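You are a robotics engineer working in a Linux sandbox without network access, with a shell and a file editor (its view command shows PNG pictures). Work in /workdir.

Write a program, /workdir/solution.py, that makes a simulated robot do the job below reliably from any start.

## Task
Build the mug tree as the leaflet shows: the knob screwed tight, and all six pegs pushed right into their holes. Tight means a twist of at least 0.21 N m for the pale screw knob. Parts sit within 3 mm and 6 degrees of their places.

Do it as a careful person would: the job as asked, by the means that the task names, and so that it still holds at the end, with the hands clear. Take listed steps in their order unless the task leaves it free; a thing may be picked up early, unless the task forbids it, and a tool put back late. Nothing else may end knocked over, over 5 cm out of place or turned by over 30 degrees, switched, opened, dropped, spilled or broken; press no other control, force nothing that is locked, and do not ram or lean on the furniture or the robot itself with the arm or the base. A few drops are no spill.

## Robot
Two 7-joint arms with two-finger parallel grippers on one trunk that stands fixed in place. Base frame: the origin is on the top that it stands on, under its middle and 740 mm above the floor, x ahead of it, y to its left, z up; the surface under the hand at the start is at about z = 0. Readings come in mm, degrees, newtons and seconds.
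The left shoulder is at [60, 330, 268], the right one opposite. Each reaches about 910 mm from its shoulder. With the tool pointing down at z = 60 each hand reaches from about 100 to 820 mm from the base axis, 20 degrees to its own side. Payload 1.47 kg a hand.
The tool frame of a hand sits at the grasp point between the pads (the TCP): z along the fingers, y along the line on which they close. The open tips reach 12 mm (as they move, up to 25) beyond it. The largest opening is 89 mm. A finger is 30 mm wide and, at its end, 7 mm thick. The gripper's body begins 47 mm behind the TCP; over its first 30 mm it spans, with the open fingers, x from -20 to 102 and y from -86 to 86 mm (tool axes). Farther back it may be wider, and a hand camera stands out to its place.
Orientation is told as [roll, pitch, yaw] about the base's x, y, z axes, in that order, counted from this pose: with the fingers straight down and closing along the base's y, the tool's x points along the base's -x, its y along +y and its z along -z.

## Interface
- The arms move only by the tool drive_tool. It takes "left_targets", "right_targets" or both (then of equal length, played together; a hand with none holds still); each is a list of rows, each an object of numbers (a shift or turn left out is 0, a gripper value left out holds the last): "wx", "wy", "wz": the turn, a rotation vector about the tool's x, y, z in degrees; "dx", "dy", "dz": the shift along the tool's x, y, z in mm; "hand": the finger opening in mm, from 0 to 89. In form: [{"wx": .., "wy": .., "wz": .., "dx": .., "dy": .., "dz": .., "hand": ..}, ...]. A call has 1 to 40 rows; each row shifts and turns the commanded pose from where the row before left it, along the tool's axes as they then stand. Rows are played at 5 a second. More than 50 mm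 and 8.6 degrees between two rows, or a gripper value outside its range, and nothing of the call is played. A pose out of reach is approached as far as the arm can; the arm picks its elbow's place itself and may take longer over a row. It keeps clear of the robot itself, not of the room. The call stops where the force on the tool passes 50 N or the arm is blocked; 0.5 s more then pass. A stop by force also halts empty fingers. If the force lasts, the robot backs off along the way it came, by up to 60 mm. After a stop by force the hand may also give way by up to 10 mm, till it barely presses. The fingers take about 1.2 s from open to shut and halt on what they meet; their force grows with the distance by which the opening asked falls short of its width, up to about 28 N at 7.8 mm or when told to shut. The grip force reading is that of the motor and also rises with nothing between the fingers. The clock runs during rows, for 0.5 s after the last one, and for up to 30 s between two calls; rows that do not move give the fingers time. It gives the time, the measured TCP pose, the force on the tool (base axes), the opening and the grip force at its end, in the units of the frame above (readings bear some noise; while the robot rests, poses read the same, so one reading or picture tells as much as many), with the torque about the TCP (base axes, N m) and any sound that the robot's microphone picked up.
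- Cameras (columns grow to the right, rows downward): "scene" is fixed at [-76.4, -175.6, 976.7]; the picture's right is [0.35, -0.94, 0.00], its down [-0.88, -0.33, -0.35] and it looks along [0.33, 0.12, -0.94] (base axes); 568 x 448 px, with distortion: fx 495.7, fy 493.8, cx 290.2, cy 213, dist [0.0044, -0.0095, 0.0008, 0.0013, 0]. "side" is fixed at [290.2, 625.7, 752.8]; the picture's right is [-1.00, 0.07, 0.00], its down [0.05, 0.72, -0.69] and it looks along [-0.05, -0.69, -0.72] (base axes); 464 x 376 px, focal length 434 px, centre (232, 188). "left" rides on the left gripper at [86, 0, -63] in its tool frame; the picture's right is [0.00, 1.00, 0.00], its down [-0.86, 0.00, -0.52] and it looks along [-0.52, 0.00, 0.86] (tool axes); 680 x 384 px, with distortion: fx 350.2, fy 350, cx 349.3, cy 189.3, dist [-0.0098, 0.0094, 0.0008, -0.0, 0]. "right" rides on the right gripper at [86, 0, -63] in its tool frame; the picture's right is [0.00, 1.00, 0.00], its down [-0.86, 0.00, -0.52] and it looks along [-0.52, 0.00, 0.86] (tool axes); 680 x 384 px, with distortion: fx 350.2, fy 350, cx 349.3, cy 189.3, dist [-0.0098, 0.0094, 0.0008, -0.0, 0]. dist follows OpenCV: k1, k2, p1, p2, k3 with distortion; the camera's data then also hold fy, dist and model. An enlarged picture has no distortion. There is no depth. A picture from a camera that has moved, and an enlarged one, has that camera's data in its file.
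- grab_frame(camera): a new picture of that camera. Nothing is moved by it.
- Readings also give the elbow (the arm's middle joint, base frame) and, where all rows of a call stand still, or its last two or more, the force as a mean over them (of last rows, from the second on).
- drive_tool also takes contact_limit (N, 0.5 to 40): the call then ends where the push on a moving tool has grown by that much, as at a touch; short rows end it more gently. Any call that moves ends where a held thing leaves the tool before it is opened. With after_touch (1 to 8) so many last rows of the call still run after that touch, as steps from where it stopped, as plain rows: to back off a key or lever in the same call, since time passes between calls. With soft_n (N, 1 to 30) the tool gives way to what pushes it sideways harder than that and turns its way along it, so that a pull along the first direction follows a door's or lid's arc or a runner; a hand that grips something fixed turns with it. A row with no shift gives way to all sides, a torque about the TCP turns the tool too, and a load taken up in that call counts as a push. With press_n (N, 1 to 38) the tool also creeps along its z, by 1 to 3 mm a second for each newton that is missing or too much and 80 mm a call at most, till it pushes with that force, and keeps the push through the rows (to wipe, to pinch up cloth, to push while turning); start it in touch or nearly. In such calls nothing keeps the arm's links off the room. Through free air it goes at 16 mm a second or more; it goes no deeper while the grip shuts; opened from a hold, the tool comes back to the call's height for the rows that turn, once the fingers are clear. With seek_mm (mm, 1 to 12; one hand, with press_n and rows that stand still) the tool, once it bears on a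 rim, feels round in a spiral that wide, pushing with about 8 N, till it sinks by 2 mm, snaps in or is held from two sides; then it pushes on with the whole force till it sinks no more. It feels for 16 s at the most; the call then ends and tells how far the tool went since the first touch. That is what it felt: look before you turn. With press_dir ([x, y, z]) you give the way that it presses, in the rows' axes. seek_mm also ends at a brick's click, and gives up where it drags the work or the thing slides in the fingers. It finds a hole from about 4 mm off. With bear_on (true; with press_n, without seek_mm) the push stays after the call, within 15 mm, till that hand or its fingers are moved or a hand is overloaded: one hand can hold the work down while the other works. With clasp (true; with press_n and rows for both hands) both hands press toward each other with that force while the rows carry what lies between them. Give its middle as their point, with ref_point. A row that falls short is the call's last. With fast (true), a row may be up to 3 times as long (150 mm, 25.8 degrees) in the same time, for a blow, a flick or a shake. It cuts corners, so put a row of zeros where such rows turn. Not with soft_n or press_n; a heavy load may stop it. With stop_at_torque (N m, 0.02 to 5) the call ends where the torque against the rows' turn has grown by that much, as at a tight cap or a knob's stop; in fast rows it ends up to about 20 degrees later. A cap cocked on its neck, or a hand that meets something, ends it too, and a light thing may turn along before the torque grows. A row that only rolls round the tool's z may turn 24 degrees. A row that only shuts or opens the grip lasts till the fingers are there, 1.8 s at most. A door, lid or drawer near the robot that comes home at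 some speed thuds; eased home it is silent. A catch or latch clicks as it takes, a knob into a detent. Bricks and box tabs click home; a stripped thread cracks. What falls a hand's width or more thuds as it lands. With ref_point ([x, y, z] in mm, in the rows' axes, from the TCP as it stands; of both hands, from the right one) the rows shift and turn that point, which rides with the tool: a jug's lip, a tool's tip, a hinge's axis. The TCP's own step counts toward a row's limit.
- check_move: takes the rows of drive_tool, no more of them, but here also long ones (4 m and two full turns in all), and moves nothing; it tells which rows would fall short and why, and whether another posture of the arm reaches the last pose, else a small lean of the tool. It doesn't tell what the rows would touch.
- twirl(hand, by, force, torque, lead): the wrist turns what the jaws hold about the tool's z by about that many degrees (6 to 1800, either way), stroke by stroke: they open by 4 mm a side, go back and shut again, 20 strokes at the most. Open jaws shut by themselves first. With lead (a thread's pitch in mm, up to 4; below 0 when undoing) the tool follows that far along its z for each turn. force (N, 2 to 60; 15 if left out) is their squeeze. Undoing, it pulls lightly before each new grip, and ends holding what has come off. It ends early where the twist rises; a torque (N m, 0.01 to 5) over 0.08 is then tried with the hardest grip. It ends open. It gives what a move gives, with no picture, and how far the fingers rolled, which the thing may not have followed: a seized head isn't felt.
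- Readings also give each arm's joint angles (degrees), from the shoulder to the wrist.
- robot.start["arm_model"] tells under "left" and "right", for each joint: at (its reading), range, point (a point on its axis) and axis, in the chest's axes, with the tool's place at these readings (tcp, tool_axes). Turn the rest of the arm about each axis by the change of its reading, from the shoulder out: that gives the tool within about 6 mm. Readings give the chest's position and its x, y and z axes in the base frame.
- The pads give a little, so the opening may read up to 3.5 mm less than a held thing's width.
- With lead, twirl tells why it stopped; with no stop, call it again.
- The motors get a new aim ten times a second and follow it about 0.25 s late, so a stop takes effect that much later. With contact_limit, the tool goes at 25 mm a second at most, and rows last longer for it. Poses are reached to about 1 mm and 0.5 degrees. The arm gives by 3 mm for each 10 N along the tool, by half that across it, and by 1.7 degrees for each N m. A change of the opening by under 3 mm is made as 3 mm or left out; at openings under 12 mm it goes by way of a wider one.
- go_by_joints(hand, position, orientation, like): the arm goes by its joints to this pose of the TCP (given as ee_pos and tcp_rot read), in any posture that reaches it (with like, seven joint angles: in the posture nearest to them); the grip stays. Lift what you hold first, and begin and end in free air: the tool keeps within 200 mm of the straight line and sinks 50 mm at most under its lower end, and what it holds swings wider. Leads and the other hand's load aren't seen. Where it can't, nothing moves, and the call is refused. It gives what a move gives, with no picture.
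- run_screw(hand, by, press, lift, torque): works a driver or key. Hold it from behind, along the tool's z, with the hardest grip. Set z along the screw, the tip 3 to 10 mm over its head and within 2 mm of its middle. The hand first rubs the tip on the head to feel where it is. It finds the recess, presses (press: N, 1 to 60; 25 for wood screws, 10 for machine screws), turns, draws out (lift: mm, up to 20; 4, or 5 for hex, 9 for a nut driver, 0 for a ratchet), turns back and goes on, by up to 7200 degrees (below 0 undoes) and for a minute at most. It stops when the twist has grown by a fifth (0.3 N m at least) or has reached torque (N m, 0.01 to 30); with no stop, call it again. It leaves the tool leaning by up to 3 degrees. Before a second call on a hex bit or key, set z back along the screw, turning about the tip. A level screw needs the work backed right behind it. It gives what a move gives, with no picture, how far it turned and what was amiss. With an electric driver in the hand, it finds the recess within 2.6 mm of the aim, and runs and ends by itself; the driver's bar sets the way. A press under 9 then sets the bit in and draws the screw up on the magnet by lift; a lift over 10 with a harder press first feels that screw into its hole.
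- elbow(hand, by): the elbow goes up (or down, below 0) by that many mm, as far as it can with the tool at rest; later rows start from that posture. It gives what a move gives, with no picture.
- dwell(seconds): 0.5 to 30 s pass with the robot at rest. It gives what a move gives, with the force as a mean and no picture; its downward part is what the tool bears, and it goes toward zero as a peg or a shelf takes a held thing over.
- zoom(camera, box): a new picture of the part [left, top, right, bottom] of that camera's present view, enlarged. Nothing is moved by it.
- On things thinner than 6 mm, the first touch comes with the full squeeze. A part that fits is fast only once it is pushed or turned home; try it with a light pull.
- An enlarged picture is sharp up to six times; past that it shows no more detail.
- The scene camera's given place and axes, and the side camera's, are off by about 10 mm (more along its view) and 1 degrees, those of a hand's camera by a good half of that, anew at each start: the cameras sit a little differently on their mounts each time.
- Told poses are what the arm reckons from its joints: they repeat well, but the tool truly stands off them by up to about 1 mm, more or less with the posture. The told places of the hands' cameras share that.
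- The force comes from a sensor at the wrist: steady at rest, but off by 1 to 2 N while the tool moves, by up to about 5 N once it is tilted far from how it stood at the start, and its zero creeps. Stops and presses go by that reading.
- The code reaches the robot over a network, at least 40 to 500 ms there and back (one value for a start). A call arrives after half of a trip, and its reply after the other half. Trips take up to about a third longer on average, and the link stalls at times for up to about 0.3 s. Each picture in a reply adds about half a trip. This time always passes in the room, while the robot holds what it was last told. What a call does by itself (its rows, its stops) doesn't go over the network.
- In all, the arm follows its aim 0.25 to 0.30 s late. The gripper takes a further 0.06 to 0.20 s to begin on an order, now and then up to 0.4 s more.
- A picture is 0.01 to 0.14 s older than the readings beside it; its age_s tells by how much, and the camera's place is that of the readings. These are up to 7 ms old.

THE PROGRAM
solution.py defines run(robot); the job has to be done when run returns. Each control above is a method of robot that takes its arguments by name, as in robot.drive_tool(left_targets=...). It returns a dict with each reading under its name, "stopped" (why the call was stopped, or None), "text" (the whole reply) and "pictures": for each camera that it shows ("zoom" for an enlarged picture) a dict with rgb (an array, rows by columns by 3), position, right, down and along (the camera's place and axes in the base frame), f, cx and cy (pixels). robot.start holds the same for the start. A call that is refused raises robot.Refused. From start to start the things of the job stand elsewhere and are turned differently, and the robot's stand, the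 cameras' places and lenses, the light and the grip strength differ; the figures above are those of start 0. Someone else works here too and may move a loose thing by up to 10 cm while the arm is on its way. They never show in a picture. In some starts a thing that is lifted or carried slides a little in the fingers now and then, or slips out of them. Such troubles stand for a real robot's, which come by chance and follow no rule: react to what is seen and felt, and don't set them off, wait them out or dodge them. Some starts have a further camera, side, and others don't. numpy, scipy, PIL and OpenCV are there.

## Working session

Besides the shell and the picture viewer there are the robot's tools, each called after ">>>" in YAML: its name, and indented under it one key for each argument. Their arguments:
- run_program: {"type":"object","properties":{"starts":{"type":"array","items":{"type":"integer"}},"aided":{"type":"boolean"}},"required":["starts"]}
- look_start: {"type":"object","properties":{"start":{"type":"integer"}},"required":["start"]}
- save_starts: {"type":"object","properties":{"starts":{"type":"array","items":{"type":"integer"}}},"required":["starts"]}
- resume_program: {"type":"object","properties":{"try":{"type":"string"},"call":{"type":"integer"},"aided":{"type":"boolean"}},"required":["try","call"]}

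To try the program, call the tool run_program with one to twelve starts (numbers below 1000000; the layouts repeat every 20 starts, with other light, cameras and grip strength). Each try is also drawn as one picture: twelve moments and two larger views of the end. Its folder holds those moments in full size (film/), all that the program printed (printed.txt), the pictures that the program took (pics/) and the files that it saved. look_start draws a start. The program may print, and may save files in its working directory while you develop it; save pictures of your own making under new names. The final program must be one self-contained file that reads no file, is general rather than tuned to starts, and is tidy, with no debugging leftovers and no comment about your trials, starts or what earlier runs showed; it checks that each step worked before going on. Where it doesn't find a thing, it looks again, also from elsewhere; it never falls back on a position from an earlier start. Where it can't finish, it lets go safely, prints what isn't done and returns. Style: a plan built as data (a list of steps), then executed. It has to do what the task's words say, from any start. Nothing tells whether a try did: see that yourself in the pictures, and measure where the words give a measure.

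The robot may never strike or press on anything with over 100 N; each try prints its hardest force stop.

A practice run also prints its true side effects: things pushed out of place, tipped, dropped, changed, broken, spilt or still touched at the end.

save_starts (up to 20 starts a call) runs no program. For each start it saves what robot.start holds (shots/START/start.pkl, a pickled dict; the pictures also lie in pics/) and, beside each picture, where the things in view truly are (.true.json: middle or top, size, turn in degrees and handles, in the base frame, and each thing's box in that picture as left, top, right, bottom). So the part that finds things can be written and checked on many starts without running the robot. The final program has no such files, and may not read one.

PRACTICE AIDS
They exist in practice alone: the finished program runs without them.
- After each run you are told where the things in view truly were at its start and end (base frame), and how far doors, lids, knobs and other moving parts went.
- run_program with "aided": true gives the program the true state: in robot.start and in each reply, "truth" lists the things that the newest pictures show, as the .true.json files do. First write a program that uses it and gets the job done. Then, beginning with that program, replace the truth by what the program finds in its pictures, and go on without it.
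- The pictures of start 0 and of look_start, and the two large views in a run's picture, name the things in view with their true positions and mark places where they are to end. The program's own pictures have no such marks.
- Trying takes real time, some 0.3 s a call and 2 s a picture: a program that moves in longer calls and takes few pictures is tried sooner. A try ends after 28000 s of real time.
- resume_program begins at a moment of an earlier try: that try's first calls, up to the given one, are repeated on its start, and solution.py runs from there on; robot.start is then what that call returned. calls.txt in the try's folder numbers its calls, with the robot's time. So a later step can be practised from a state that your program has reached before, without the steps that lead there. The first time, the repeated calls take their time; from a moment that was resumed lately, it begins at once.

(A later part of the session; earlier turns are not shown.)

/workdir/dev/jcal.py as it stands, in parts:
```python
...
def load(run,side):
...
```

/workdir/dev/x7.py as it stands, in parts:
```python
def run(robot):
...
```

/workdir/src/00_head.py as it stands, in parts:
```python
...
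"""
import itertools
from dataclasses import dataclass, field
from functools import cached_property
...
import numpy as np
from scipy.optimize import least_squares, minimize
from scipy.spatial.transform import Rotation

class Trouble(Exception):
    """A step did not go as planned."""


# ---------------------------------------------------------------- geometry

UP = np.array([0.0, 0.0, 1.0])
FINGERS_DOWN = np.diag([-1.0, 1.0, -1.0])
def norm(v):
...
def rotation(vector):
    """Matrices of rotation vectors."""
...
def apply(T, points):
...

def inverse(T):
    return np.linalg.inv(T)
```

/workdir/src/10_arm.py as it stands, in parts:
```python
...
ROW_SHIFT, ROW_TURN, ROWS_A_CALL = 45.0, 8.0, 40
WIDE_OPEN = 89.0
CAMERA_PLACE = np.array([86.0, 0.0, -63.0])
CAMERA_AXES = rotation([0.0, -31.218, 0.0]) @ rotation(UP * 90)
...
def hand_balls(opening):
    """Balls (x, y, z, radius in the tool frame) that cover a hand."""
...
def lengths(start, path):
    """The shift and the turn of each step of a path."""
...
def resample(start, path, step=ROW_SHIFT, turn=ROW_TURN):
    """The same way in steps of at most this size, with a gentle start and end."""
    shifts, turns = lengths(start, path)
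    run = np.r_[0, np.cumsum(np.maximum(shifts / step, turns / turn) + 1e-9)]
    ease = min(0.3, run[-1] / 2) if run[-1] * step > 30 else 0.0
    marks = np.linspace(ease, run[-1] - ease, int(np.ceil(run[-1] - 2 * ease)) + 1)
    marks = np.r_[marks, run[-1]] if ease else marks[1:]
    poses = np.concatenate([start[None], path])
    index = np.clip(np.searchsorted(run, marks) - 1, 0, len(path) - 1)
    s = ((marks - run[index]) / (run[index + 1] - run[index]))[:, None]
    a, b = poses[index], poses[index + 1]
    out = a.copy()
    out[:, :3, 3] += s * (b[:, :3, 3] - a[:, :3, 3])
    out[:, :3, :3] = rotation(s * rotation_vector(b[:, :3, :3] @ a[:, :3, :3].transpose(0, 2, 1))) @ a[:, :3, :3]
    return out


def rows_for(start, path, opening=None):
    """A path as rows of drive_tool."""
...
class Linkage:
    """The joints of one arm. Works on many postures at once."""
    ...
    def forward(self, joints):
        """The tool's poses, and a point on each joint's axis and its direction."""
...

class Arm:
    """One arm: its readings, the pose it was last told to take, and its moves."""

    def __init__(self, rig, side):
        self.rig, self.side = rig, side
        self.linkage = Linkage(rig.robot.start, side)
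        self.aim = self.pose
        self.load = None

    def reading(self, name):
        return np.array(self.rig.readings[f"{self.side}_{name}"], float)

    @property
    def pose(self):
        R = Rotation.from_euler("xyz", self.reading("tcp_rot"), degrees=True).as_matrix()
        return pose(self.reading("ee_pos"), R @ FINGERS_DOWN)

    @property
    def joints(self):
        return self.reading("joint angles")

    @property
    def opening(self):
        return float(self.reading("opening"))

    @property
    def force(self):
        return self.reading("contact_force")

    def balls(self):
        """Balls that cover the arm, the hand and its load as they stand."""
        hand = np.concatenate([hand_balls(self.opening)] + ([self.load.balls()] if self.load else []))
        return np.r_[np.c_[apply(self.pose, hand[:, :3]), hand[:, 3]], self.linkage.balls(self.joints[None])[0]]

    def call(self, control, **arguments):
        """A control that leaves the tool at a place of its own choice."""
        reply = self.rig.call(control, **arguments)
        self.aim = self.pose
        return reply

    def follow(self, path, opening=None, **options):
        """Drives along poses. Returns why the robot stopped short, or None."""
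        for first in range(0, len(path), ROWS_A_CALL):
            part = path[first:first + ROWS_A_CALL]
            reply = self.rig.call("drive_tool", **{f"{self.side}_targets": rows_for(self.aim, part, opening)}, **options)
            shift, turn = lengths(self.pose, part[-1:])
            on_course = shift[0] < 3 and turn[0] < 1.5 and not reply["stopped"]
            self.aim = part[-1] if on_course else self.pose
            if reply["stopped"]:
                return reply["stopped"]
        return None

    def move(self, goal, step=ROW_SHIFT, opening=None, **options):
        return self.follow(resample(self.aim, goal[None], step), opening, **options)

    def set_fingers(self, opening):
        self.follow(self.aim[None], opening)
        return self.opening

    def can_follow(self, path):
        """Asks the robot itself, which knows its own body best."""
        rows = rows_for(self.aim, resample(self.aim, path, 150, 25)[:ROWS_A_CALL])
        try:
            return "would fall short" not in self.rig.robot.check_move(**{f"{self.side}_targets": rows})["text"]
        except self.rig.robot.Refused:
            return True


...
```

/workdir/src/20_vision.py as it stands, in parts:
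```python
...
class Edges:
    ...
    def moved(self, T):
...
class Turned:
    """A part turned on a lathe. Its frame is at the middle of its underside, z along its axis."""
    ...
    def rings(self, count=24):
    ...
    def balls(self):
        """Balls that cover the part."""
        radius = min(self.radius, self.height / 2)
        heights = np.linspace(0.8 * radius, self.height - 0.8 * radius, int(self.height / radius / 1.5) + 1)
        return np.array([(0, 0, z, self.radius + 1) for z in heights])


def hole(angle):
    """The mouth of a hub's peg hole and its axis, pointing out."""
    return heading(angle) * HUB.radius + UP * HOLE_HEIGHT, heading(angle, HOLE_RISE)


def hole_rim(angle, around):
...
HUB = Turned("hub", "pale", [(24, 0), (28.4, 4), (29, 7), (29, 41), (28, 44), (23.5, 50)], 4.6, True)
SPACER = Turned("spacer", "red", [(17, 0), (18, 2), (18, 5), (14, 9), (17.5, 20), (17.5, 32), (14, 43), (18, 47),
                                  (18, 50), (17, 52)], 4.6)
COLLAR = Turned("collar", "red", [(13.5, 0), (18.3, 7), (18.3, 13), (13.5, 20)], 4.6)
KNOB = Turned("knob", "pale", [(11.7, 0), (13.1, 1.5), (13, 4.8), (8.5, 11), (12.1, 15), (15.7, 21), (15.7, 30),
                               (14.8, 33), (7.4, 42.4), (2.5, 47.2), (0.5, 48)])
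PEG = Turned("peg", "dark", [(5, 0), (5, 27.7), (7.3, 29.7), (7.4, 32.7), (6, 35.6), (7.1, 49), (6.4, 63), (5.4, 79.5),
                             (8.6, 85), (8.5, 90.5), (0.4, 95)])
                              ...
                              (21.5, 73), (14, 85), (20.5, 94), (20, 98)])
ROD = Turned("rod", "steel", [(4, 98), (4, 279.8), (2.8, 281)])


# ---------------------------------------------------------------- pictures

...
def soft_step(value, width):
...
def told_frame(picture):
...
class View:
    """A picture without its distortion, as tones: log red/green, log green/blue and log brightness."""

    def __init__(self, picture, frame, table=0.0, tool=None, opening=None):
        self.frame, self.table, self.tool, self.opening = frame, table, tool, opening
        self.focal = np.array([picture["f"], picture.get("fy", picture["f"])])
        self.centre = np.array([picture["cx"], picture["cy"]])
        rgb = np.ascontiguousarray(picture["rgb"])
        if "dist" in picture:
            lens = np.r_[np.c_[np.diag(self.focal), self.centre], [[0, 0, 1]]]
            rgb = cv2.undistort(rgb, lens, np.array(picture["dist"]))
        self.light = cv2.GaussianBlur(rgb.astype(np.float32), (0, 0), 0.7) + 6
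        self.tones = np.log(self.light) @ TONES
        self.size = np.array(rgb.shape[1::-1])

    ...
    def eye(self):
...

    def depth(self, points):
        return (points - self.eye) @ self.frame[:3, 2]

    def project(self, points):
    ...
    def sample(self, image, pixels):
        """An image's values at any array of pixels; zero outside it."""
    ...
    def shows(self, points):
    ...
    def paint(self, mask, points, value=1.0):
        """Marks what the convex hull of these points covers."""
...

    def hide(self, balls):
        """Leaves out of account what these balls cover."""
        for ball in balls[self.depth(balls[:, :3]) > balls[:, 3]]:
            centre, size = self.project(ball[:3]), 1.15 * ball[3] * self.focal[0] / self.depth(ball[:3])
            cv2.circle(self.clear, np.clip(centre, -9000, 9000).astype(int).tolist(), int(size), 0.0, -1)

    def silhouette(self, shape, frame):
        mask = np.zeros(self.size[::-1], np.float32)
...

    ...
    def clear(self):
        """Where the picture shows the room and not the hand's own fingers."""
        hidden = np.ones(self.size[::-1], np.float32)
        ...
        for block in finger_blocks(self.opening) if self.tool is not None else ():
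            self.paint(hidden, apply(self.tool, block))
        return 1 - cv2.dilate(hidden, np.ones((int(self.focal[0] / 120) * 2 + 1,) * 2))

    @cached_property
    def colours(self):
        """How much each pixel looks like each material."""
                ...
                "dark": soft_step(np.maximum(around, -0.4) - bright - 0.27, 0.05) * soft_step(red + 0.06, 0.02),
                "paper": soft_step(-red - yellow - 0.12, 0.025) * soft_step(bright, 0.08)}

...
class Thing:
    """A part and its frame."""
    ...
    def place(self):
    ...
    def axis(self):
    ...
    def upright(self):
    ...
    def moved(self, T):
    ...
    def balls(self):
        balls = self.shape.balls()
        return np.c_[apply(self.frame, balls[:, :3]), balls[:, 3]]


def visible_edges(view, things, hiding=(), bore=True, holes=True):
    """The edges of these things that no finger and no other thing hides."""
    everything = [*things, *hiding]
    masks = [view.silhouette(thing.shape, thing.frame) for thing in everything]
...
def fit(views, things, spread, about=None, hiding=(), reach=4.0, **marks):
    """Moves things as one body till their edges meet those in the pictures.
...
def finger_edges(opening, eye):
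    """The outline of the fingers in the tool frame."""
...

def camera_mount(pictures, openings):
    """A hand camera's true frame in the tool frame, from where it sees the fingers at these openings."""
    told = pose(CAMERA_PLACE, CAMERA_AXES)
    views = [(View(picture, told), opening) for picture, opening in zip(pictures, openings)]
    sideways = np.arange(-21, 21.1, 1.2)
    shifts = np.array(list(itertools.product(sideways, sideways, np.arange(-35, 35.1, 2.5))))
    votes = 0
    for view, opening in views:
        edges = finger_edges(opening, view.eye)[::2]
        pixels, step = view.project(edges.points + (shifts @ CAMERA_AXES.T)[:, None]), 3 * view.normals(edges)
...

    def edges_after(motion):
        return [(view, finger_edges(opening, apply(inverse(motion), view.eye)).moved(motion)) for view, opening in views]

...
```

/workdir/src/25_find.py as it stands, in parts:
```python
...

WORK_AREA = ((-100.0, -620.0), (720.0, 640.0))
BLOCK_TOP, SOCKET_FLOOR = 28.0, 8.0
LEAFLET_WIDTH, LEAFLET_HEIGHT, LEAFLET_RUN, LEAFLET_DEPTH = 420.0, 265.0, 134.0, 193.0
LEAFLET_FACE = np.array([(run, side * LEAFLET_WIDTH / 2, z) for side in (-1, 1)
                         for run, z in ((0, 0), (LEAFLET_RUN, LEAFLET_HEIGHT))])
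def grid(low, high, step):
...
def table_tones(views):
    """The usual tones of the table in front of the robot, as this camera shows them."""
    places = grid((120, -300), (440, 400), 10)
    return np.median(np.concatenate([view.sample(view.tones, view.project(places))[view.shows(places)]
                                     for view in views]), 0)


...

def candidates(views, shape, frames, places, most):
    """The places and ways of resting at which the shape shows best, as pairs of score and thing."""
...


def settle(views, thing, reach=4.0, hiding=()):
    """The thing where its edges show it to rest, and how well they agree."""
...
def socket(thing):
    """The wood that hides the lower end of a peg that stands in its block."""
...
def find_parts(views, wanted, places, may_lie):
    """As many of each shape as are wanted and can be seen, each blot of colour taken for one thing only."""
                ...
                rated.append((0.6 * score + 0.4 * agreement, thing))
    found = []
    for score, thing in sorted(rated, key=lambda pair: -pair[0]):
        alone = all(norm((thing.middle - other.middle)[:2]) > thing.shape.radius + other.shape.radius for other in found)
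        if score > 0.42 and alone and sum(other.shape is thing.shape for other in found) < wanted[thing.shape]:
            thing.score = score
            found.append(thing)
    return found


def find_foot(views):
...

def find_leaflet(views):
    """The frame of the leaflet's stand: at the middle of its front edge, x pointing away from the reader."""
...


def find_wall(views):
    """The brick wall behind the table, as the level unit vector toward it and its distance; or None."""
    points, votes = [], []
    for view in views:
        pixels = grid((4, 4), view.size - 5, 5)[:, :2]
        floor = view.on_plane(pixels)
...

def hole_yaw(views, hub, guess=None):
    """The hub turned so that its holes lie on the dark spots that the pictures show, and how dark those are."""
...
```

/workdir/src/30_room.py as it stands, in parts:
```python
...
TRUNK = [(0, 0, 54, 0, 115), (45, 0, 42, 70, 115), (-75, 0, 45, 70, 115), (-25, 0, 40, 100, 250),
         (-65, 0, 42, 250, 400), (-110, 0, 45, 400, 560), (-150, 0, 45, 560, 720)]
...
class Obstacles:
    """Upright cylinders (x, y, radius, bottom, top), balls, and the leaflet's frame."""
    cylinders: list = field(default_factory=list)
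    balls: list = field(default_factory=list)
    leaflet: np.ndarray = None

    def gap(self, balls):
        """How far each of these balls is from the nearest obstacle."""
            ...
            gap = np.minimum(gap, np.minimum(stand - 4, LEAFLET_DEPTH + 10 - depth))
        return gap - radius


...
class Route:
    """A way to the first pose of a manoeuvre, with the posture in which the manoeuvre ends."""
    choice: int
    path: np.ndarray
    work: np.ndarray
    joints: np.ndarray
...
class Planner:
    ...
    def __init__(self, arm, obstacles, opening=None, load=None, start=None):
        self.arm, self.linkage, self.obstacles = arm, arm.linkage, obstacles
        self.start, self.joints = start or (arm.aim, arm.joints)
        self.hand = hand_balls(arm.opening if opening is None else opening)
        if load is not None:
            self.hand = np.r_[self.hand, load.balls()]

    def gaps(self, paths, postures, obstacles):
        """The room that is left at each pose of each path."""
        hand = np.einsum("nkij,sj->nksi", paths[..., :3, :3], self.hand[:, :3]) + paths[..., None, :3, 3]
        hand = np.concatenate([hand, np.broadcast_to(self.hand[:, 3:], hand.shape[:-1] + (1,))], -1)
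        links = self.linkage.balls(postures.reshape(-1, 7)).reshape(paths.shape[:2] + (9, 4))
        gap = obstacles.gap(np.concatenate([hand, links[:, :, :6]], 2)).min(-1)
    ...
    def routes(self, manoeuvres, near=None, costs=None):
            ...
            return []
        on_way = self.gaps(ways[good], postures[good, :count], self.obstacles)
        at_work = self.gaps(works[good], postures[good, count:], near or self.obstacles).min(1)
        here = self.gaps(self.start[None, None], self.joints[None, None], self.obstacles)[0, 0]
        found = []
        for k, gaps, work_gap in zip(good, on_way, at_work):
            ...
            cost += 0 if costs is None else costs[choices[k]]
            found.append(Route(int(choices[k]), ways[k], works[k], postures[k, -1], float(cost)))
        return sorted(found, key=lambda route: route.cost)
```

View /workdir/dev/m.png

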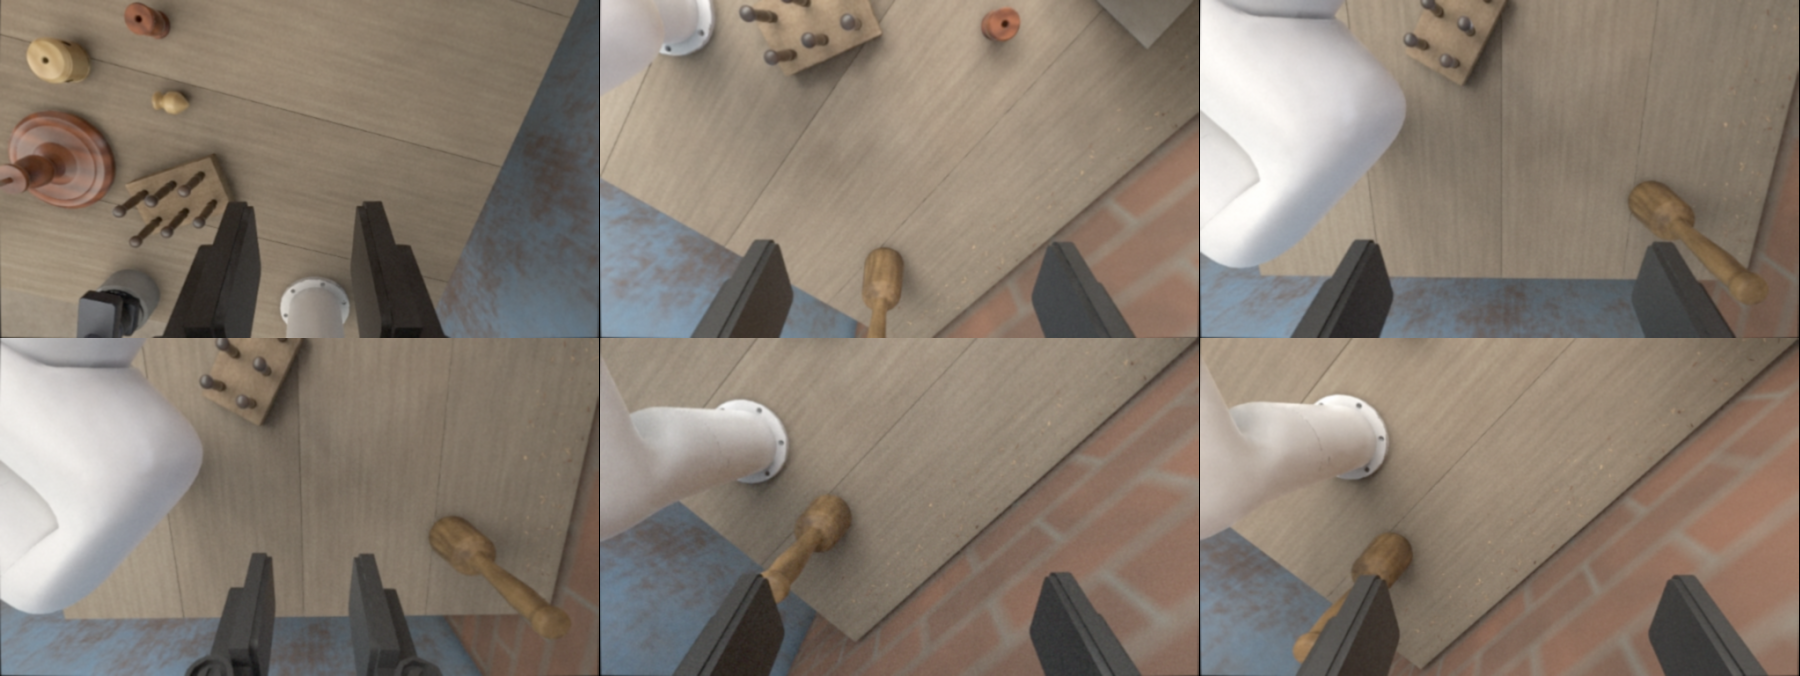

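```bash
cd /workdir && cp -r src /tmp/src_old && python3 - <<'E'
import re
def sub(f,a,b,n=1):
    s=open(f).read(); assert s.count(a)>=1,(f,a); open(f,'w').write(s.replace(a,b) if n==0 else s.replace(a,b,n))
H,A,Vn,F,R='src/00_head.py','src/10_arm.py','src/20_vision.py','src/25_find.py','src/30_room.py'
sub(H,'import itertools\n','import copy\nimport itertools\n')
sub(H,'from scipy.optimize import least_squares, minimize\n','')
sub(H,'''    """A step did not go as planned."""
''','''    """A step did not go as planned."""


class Lost(Trouble):
    """Something is not where it was thought to be."""
''')
sub(H,'''def inverse(T):''','''def upright(position, yaw=0.0):
    return pose(position, rotation(UP * yaw))


def inverse(T):''')
sub(A,'''WIDE_OPEN = 89.0
''','''WIDE_OPEN, EMPTY = 89.0, 4.0
TOOL_GIVE = np.array([0.14, 0.14, 0.26])  # mm per N, along the tool's axes
JOINT_STIFFNESS = np.array([2000, 1150, 610, 700, 620, 700, 600]) * 1e3  # N mm per radian
''')
sub(A,'''    ease = min(0.3, run[-1] / 2) if run[-1] * step > 30 else 0.0
''','''    ease = min(0.3, run[-1] / 2) if run[-1] * np.max(step) > 30 else 0.0
''')
s=open(A).read(); s=s[:s.index('class Arm:')]+'''class Arm:
    """One arm: its readings, the pose it was last told to take, and its moves.

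    `load` is the thing in its fingers, in the tool frame. `duty` tells what keeps it where it is, if anything.
    """

    def __init__(self, rig, side):
        self.rig, self.side = rig, side
        self.linkage = Linkage(rig.robot.start, side)
        self.aim = self.pose
        self.load = self.duty = None

    def reading(self, name):
        return np.array(self.rig.readings[f"{self.side}_{name}"], float)

    @property
    def pose(self):
        R = Rotation.from_euler("xyz", self.reading("tcp_rot"), degrees=True).as_matrix()
        return pose(self.reading("ee_pos"), R @ FINGERS_DOWN)

    @property
    def joints(self):
        return self.reading("joint angles")

    @property
    def opening(self):
        return float(self.reading("opening"))

    @property
    def force(self):
        return self.reading("contact_force")

    @property
    def twist(self):
        return -float(self.reading("ft_torque") @ self.pose[:3, 2])

    @property
    def carried(self):
        """The load in the base frame."""
        return self.load.moved(self.pose)

    def balls(self):
        """Balls that cover the arm, the hand and its load as they stand."""
        hand = np.concatenate([hand_balls(self.opening)] + ([self.load.balls()] if self.load else []))
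        return np.r_[np.c_[apply(self.pose, hand[:, :3]), hand[:, 3]], self.linkage.balls(self.joints[None])[0]]

    def drive(self, rows, **options):
        """Plays rows, and makes sure that the load is still there. Returns the robot's reply."""
        opening = self.opening
        reply = self.rig.call("drive_tool", **{f"{self.side}_targets": rows}, **options)
        if self.load and self.opening < max(opening - 3, EMPTY):
            self.rig.call("dwell", seconds=1.0)
            if self.opening < EMPTY:
                name, self.load, self.aim = self.load.shape.name, None, self.pose
                raise Lost(f"the {name} slipped out of the fingers")
        return reply

    def follow(self, path, opening=None, pushing=False, **options):
        """Drives along poses. Returns why the robot stopped short, or None.

        A tool that is `pushing` is meant to stand off its aim.
        """
        for first in range(0, len(path), ROWS_A_CALL):
            part = path[first:first + ROWS_A_CALL]
            reply = self.drive(rows_for(self.aim, part, opening), **options)
            on_course = pushing or self.is_at(part[-1])
            self.aim = part[-1] if on_course and not reply["stopped"] else self.pose
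            if reply["stopped"]:
                return reply["stopped"]
        return None

    def is_at(self, T, within=4.0):
        shift, turn = lengths(self.pose, T[None])
        return shift[0] < within and turn[0] < within / 2

    def move(self, goal, step=ROW_SHIFT, **options):
        return self.follow(resample(self.aim, goal[None], step), **options)

    def steer(self, goal, step=ROW_SHIFT, **options):
        """Moves by as much as the measured pose is off the goal, which makes up for friction in the joints."""
        return self.move(goal @ inverse(self.pose) @ self.aim, step, **options)

    def roll(self, angle, step=23.5, lead=0.0, **options):
        """Turns about the tool's z, going along it by `lead` for each full turn."""
        count = int(np.ceil(abs(angle) / step))
        path = [self.aim @ upright(UP * lead * part / 360, part) for part in np.linspace(0, angle, count + 1)[1:]]
        return self.follow(np.array(path), **options) if count else None

    def roll_room(self, way):
        """How far the wrist can still roll that way (+1 or -1)."""
        _, _, axes = self.linkage.forward(self.joints[None])
        return self.linkage.high[6] - 14 - way * np.sign(axes[0, 6] @ self.pose[:3, 2]) * self.joints[6]

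    def rest(self, rows=3):
        """Stands still, which gives the force as a mean."""
        self.follow(np.array([self.aim] * rows), pushing=True)
        return self.force

    def set_fingers(self, opening):
        self.follow(self.aim[None], opening, pushing=True)
        return self.opening

    def release(self, opening):
        self.load = self.duty = None
        self.set_fingers(opening)

    def bear_down(self, force):
        """Presses straight down, and goes on doing so while the other hand works."""
        self.drive([{"dz": 0.0}] * 2, press_n=force, press_dir=(-self.pose[2, :3]).tolist(), bear_on=True)
        self.aim = self.pose

    def strained(self, T, force):
        """The aim that makes the tool push with this force (base axes) while it stands at T."""
        _, points, axes = self.linkage.forward(self.joints[None])
        levers = np.cross(axes[0], T[:3, 3] - points[0])
        give = levers @ force / JOINT_STIFFNESS
        shift = T[:3, :3] @ (TOOL_GIVE * (force @ T[:3, :3])) + give @ levers
        return pose(T[:3, 3] + shift, rotation(np.degrees(give @ axes[0])) @ T[:3, :3])

    def can_follow(self, path):
        """Asks the robot itself, which knows its own body best."""
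        rows = rows_for(self.aim, resample(self.aim, path, 100, 20)[:ROWS_A_CALL])
        try:
            return "would fall short" not in self.rig.robot.check_move(**{f"{self.side}_targets": rows})["text"]
        except self.rig.robot.Refused:
            return True


class Rig:
    """The robot with its newest readings."""

    def __init__(self, robot):
        self.robot = robot
        self.readings = dict(robot.start)
        self.arms = [Arm(self, side) for side in ("left", "right")]

    def call(self, control, **arguments):
        try:
            reply = getattr(self.robot, control)(**arguments)
        except self.robot.Refused as refusal:
            raise Trouble(f"{control} was refused: {refusal}") from refusal
        self.readings.update(reply)
        return reply

    def other(self, arm):
        return self.arms[arm is self.arms[0]]
'''
open(A,'w').write(s)
# vision
sub(Vn,'''        return np.array([(0, 0, z, self.radius + 1) for z in heights])
''','''        return np.array([(0, 0, z, self.radius + 1) for z in heights])

    def tiers(self):
        """Cylinders (radius, bottom, top) that cover the part: one for its wide end, one for what is slender."""
        r, z = self.profile.T
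        last = min(np.flatnonzero(r > self.radius / 2)[-1] + 1, len(r) - 1)
        return [(self.radius, z[0], z[last])] + [(r[last:].max(), z[last], self.height)] * int(z[last] < self.height - 5)
''')
sub(Vn,'''ROD = Turned("rod", "steel", [(4, 98), (4, 279.8), (2.8, 281)])
''','''ROD = Turned("rod", "steel", [(4, 98), (4, 279.8), (2.8, 281)])
MALLET_HEAD = Turned("mallet", "brown", [(33, 0), (37, 12), (35, 70), (28, 88)])
MALLET = Turned("mallet", "brown", [(45, 0), (45, 100), (22, 110), (22, 245)])
''')
sub(Vn,'''    def __init__(self, picture, frame, table=0.0, tool=None, opening=None):
        self.frame, self.table, self.tool, self.opening = frame, table, tool, opening
''','''    def __init__(self, picture, frame, table=0.0, tool=None, opening=None, in_way=np.empty((0, 4))):
        self.frame, self.table, self.tool, self.opening, self.in_way = frame, table, tool, opening, in_way
''')
sub(Vn,'''    def depth(self, points):''','''    def in_tool_frame(self):
        view = copy.copy(self)
        view.frame, view.tool = inverse(self.tool) @ self.frame, np.eye(4)
        view.in_way = np.c_[apply(inverse(self.tool), self.in_way[:, :3]), self.in_way[:, 3]]
        return view

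    def depth(self, points):''')
s=open(Vn).read(); i=s.index('    def hide(self, balls):'); j=s.index('    def silhouette'); s=s[:i]+s[j:]; open(Vn,'w').write(s)
sub(Vn,'''        """Where the picture shows the room and not the hand's own fingers."""''','''        """Where the picture shows the room and not the hand's own fingers or the balls that are in its way."""''')
sub(Vn,'''            self.paint(hidden, apply(self.tool, block))
''','''            self.paint(hidden, apply(self.tool, block))
        for ball in self.in_way[self.depth(self.in_way[:, :3]) > self.in_way[:, 3]]:
            centre, size = self.project(ball[:3]), 1.1 * ball[3] * self.focal[0] / self.depth(ball[:3])
            cv2.circle(hidden, np.clip(centre, -9000, 9000).astype(int).tolist(), int(size), 1.0, -1)
''')
sub(Vn,'''                "paper": ''','''                "brown": soft_step(yellow - 0.11, 0.02) * soft_step(0.25 - red, 0.03) * soft_step(-bright, 0.08),
                "paper": ''')
sub(Vn,'''        return np.c_[apply(self.frame, balls[:, :3]), balls[:, 3]]
''','''        return np.c_[apply(self.frame, balls[:, :3]), balls[:, 3]]

    def cylinders(self):
        return [(*self.place[:2], radius, *sorted(self.place[2] + self.axis[2] * np.array(ends)))
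                for radius, *ends in self.shape.tiers()]
''')
sub(Vn,'''def camera_mount(pictures, openings):
    """A hand camera's true frame in the tool frame, from where it sees the fingers at these openings."""
    told = pose(CAMERA_PLACE, CAMERA_AXES)
    views = [(View(picture, told), opening) for picture, opening in zip(pictures, openings)]
''','''def camera_mount(views):
    """A hand camera's true frame in the tool frame, from where it sees the fingers at several openings."""
    views = [view.in_tool_frame() for view in views]
    told = views[0].frame
''')
sub(Vn,'''    for view, opening in views:
        edges = finger_edges(opening, view.eye)[::2]''','''    for view in views:
        edges = finger_edges(view.opening, view.eye)[::2]''')
sub(Vn,'''finger_edges(opening, apply(inverse(motion), view.eye)).moved(motion)) for view, opening in views]''','''finger_edges(view.opening, apply(inverse(motion), view.eye)).moved(motion)) for view in views]''')
# find
sub(F,'WORK_AREA = ((-100.0, -620.0), (720.0, 640.0))\nBLOCK_TOP, SOCKET_FLOOR = 28.0, 8.0','WORK_AREA = ((-90.0, -620.0), (720.0, 600.0))\nBLOCK_TOP, SOCKET_FLOOR, SOCKET_PITCH = 28.0, 8.0, 48.0')
sub(F,'''    found = []
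    for score, thing in sorted(rated, key=lambda pair: -pair[0]):
''','''    in_block = [thing for _, thing in rated if socket(thing)]
    for k, (score, thing) in enumerate(rated):
        if thing in in_block:
            neighbours = sum(abs(norm(thing.place - other.place) - SOCKET_PITCH) < 4 for other in in_block)
            rated[k] = score + 0.1 * min(neighbours, 2), thing
    found = []
    for score, thing in sorted(rated, key=lambda pair: -pair[0]):
''')
sub(F,'            thing.score = score\n','')
sub(F,'''def find_leaflet(views):''','''def find_mallet(views, places):
    rated = candidates(views, MALLET_HEAD, [np.eye(4)], places, 1)
    return [Thing(MALLET, head.frame) for score, head in rated if score > 0.35]


def find_leaflet(views):''')
# room
sub(R,'''    """Upright cylinders (x, y, radius, bottom, top), balls, and the leaflet's frame."""''','''    """Upright cylinders (x, y, radius, bottom, top), balls, the leaflet's frame and the wall."""''')
sub(R,'''    leaflet: np.ndarray = None
''','''    leaflet: np.ndarray = None
    wall: tuple = None
''')
sub(R,'''        return gap - radius
''','''        if self.wall is not None:
            gap = np.minimum(gap, self.wall[1] - 15 - balls[..., :3] @ self.wall[0])
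        return gap - radius
''')
sub(R,'''    """A way to the first pose of a manoeuvre, with the posture in which the manoeuvre ends."""
    choice: int
    path: np.ndarray
''','''    """A way to the first pose of a manoeuvre, the room along it, and the posture in which the manoeuvre ends."""
    choice: int
    path: np.ndarray
    gaps: np.ndarray
''')
sub(R,'''        self.hand = hand_balls(arm.opening if opening is None else opening)
        if load is not None:
            self.hand = np.r_[self.hand, load.balls()]

    def gaps(self, paths, postures, obstacles):
        """The room that is left at each pose of each path."""
        hand = np.einsum("nkij,sj->nksi", paths[..., :3, :3], self.hand[:, :3]) + paths[..., None, :3, 3]
        hand = np.concatenate([hand, np.broadcast_to(self.hand[:, 3:], hand.shape[:-1] + (1,))], -1)
''','''        self.bare = hand_balls(arm.opening if opening is None else opening)
        self.loaded = np.r_[self.bare, load.balls()] if load else self.bare

    def gaps(self, balls, paths, postures, obstacles):
        """The room that is left to the arm and to these balls of its hand, at each pose of each path."""
        hand = np.einsum("nkij,sj->nksi", paths[..., :3, :3], balls[:, :3]) + paths[..., None, :3, 3]
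        hand = np.concatenate([hand, np.broadcast_to(balls[:, 3:], hand.shape[:-1] + (1,))], -1)
''')
sub(R,'''        self.arm, self.linkage, self.obstacles = arm, arm.linkage, obstacles''','''        self.linkage, self.obstacles = arm.linkage, obstacles''')
sub(R,'''        on_way = self.gaps(ways[good], postures[good, :count], self.obstacles)
        at_work = self.gaps(works[good], postures[good, count:], near or self.obstacles).min(1)
        here = self.gaps(self.start[None, None], self.joints[None, None], self.obstacles)[0, 0]
''','''        on_way = self.gaps(self.loaded, ways[good], postures[good, :count], self.obstacles)
        at_work = self.gaps(self.bare, works[good], postures[good, count:], near or self.obstacles).min(1)
        here = self.gaps(self.loaded, self.start[None, None], self.joints[None, None], self.obstacles)[0, 0]
''')
sub(R,'Route(int(choices[k]), ways[k], works[k]','Route(int(choices[k]), ways[k], gaps, works[k]')
E
cat > src/40_bench.py <<'E'


# ---------------------------------------------------------------- what stands where

KIT = {HUB: 2, SPACER: 1, COLLAR: 1, KNOB: 1, PEG: 6}
UNSEEN_TABLE = (280.0, 0.0, 520.0, 0.0, 285.0)


class Camera:
    """A hand's camera, with its true place on the hand and the tones in which it shows the table."""

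    def __init__(self, arm):
        self.arm, self.rig = arm, arm.rig
        self.mount, self.table = pose(CAMERA_PLACE, CAMERA_AXES), None

    def look(self, point=None, size=None):
        """A new view; with a point, an enlarged one that shows `size` mm round it from top to bottom."""
        arm = self.arm
        frame = arm.pose @ self.mount
        if point is None:
            picture = self.rig.call("grab_frame", camera=arm.side)["pictures"][arm.side]
        else:
            lens = self.rig.robot.start["pictures"][arm.side]
            whole, local = np.array(lens["rgb"].shape[1::-1]), apply(inverse(frame), point)
            half = whole / 2 * np.clip(size * lens["f"] / local[2] / whole[1], 1 / 6, 0.99)
            middle = np.clip(local[:2] / local[2] * lens["f"] + [lens["cx"], lens["cy"]], half, whole - half)
            box = np.r_[middle - half, middle + half].round().astype(int).tolist()
            picture = self.rig.call("zoom", camera=arm.side, box=box)["pictures"]["zoom"]
        return View(picture, frame, self.table, arm.pose, arm.opening, self.rig.other(arm).balls())

    def calibrate(self, views):
        """Works out the camera's place and the table's tones from its first views, and puts those views right."""
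        mount, agreement = camera_mount(views)
        if agreement < 0.4:
            raise Trouble(f"the {self.arm.side} camera does not show its fingers clearly")
        self.mount = mount
        for view in views:
            view.frame = view.tool @ mount
        self.table = table_tones(views)
        for view in views:
            view.table = self.table


class Bench:
    """What is known about the things on the table."""

    def __init__(self, rig):
        self.rig = rig
        self.leaflet = self.wall = self.foot = self.rod = None
        self.stack, self.pegs, self.loose, self.bystanders = [], [], [], []
        self.sockets, self.mirages = [], []
        self.overviews = self.start_views()
        self.place_scenery(self.overviews)

    @property
    def tree(self):
        return [self.foot, self.rod, *self.stack, *self.pegs] if self.foot else []

    @property
    def hubs(self):
        return [part for part in self.stack if part.shape is HUB]

    def move_tree(self, motion):
        for part in self.tree:
            part.frame = motion @ part.frame

    def obstacles(self, arm=None, without=()):
        """All that is in the way of this arm; without an arm, the robot's arms are left out."""
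        found = Obstacles(TRUNK + [(x, y, 35, 0, BLOCK_TOP) for x, y, _ in self.sockets], [], self.leaflet, self.wall)
        if self.foot is None:
            found.cylinders.append(UNSEEN_TABLE)
        for thing in [*self.tree, *self.loose, *self.bystanders]:
            if thing not in without:
                found.cylinders += thing.cylinders() if thing.upright else []
                found.balls += [] if thing.upright else list(thing.balls())
        if arm:
            found.balls += list(self.rig.other(arm).balls())
        return found

    def start_views(self):
        """The pictures of the start that show enough of the table to tell its tones."""
        views = []
        for name, picture in self.rig.robot.start["pictures"].items():
            own = [(arm.pose, arm.opening) for arm in self.rig.arms if arm.side == name] or [(None, None)]
            arms = np.concatenate([arm.balls() for arm in self.rig.arms if arm.side != name])
            view = View(picture, told_frame(picture), None, *own[0], arms)
            view.table = table_tones([view])
            if view.table is not None:
                views.append(view)
        return views

    def place_scenery(self, views):
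        """Finds the leaflet and the wall, and leaves the leaflet's pictures of the parts out of these views."""
        leaflet = find_leaflet(views)
        self.leaflet = self.leaflet if leaflet is None else leaflet
        for view in views if self.leaflet is not None else ():
            view.paint(view.clear, apply(self.leaflet, LEAFLET_FACE), 0.0)
        self.wall = find_wall(views) or self.wall

    def wanted(self):
        """How many of each shape should be loose on the table."""
        used = [*self.stack, *self.pegs, *[arm.load for arm in self.rig.arms if arm.load]]
        return {shape: count - sum(part.shape is shape for part in used) for shape, count in KIT.items()}

    def missing(self):
        return [shape for shape, count in self.wanted().items() if sum(t.shape is shape for t in self.loose) < count]

    def places(self, step):
        """Where a loose thing might rest."""
        places = grid(*WORK_AREA, step)
        solid = Obstacles(TRUNK + [(*arm.linkage.shoulder[:2], 55, 0, 99) for arm in self.rig.arms], wall=self.wall)
        solid.cylinders += [(*place[:2], 12, 0, 99) for place in self.mirages]
        solid.cylinders += [tier for thing in [self.foot, *self.bystanders] for tier in thing.cylinders()]
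        return places[solid.gap(np.c_[places + UP * 10, np.zeros(len(places))]) > 4]

    def take_stock(self, views, may_lie):
        """Finds everything anew in views from above. What none of them shows is taken to be where it was."""
        self.place_scenery(self.overviews + views)
        self.overviews = []
        self.place_foot(views)
        self.bystanders = find_mallet(views, self.places(8)) or self.bystanders
        for view, part in itertools.product(views, self.stack + self.pegs):
            view.paint(view.clear, apply(part.frame, part.shape.rings().reshape(-1, 3)), 0.0)
        unseen = [thing for thing in self.loose if not any(view.shows(thing.middle) for view in views)]
        wanted = {shape: count - sum(t.shape is shape for t in unseen) for shape, count in self.wanted().items()}
        self.loose = unseen + find_parts(views, {s: n for s, n in wanted.items() if n > 0}, self.places(4), may_lie)
        for thing in self.loose:
            if thing.shape is HUB and thing.upright:
                thing.frame = hole_yaw(views, thing)[0].frame
        standing_pegs = [thing.place for thing in self.loose if socket(thing)]
        self.sockets = standing_pegs + [old for old in self.sockets if all(norm(old - new) > 8 for new in standing_pegs)]

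    def place_foot(self, views):
        foot = find_foot(views)
        if foot and self.foot:
            self.move_tree(pose(foot.place - self.foot.place))
        elif foot:
            self.foot, self.rod = foot, Thing(ROD, foot.frame)
        elif self.foot is None:
            raise Lost("the foot is not to be seen")

    def confirm(self, view, thing, reach):
        """Measures a loose thing in a close view. Returns the motion from where it was thought to be."""
        others = [other for other in [*self.loose, *self.tree] if other is not thing]
        found, agreement = settle([view], thing, reach, others)
        if agreement < 0.4 or presence(view, found) < 0.25:
            raise Lost(f"the {thing.shape.name} is not where it was")
        motion, thing.frame = found.frame @ inverse(thing.frame), found.frame
        return motion

    def measure_tree(self, views, parts, reach, hiding=()):
        """Moves the tree to where these views show these parts of it."""
        others = [part for part in self.tree if part not in parts]
        found = fit(views, parts, (reach, reach, 0, 0, 0, 0), hiding=[*others, *hiding], reach=reach, holes=False)
        if found.agreement < 0.4 or found.count < 20:
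            raise Lost("the tree is not where it was")
        self.move_tree(found.motion)

    def measure_hub(self, view, hub, shift, turn, hiding=()):
        """A hub on the rod as a view from its side shows it; it may be off by about this shift and this turn."""
        others = [*[part for part in self.tree if part not in (hub, self.rod)], *hiding]
        hub = hub.moved(fit([view], [hub], (shift, shift, 2, 0, 0, 0), None, others, shift, holes=False).motion)
        hub, darkness = hole_yaw([view], hub, turn)
        found = fit([view], [hub], (1, 1, 1, 0.2, 0.2, 2), None, others, 1.5)
        if found.agreement < 0.4:
            raise Lost("a hub is not where it should be")
        return hub.moved(found.motion)

    def free_spots(self, near, count=5):
        """Places of bare table in both arms' reach that have room round them, the nearest first."""
        places = grid((170, -220), (470, 260), 20)
        room = self.obstacles().gap(np.c_[places + UP * 30, np.zeros(len(places))])
        costs = norm(places - near) / 3 + np.abs(places[:, 1]) / 3 + 3 * np.maximum(110 - room, 0)
        spots = []
        for k in np.argsort(costs):
            if room[k] > 48 and len(spots) < count and all(norm(places[k] - spot) > 70 for spot in spots):
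                spots.append(places[k])
        return spots
E
python3 - <<'E'
def sub(f,a,b,n=1):
    s=open(f).read(); assert s.count(a)>=1,(f,a); open(f,'w').write(s.replace(a,b,n))
F='/workdir/src/25_find.py'
sub(F,'''    """The usual tones of the table in front of the robot, as this camera shows them."""
    places = grid((120, -300), (440, 400), 10)
    return np.median(np.concatenate([view.sample(view.tones, view.project(places))[view.shows(places)]
                                     for view in views]), 0)
''','''    """The usual tones of the table in front of the robot, if these views of one camera show enough of it."""
    places = grid((120, -340), (460, 400), 10)
    tones = np.concatenate([view.sample(view.tones, view.project(places))[view.shows(places)] for view in views])
    return np.median(tones, 0) if len(tones) > 100 else None
''')
sub(F,'''def candidates(''','''def presence(view, thing):
    """How much of the thing's own colour a view shows on its axis."""
    spine = apply(thing.frame, UP * np.linspace(0.3, 0.9, 7)[:, None] * thing.shape.height)
    spine = spine[view.shows(spine)]
    return view.sample(view.colours[thing.shape.colour], view.project(spine)).mean() if len(spine) else 0.0


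def candidates(''')
E
```

```text
(no output)
```

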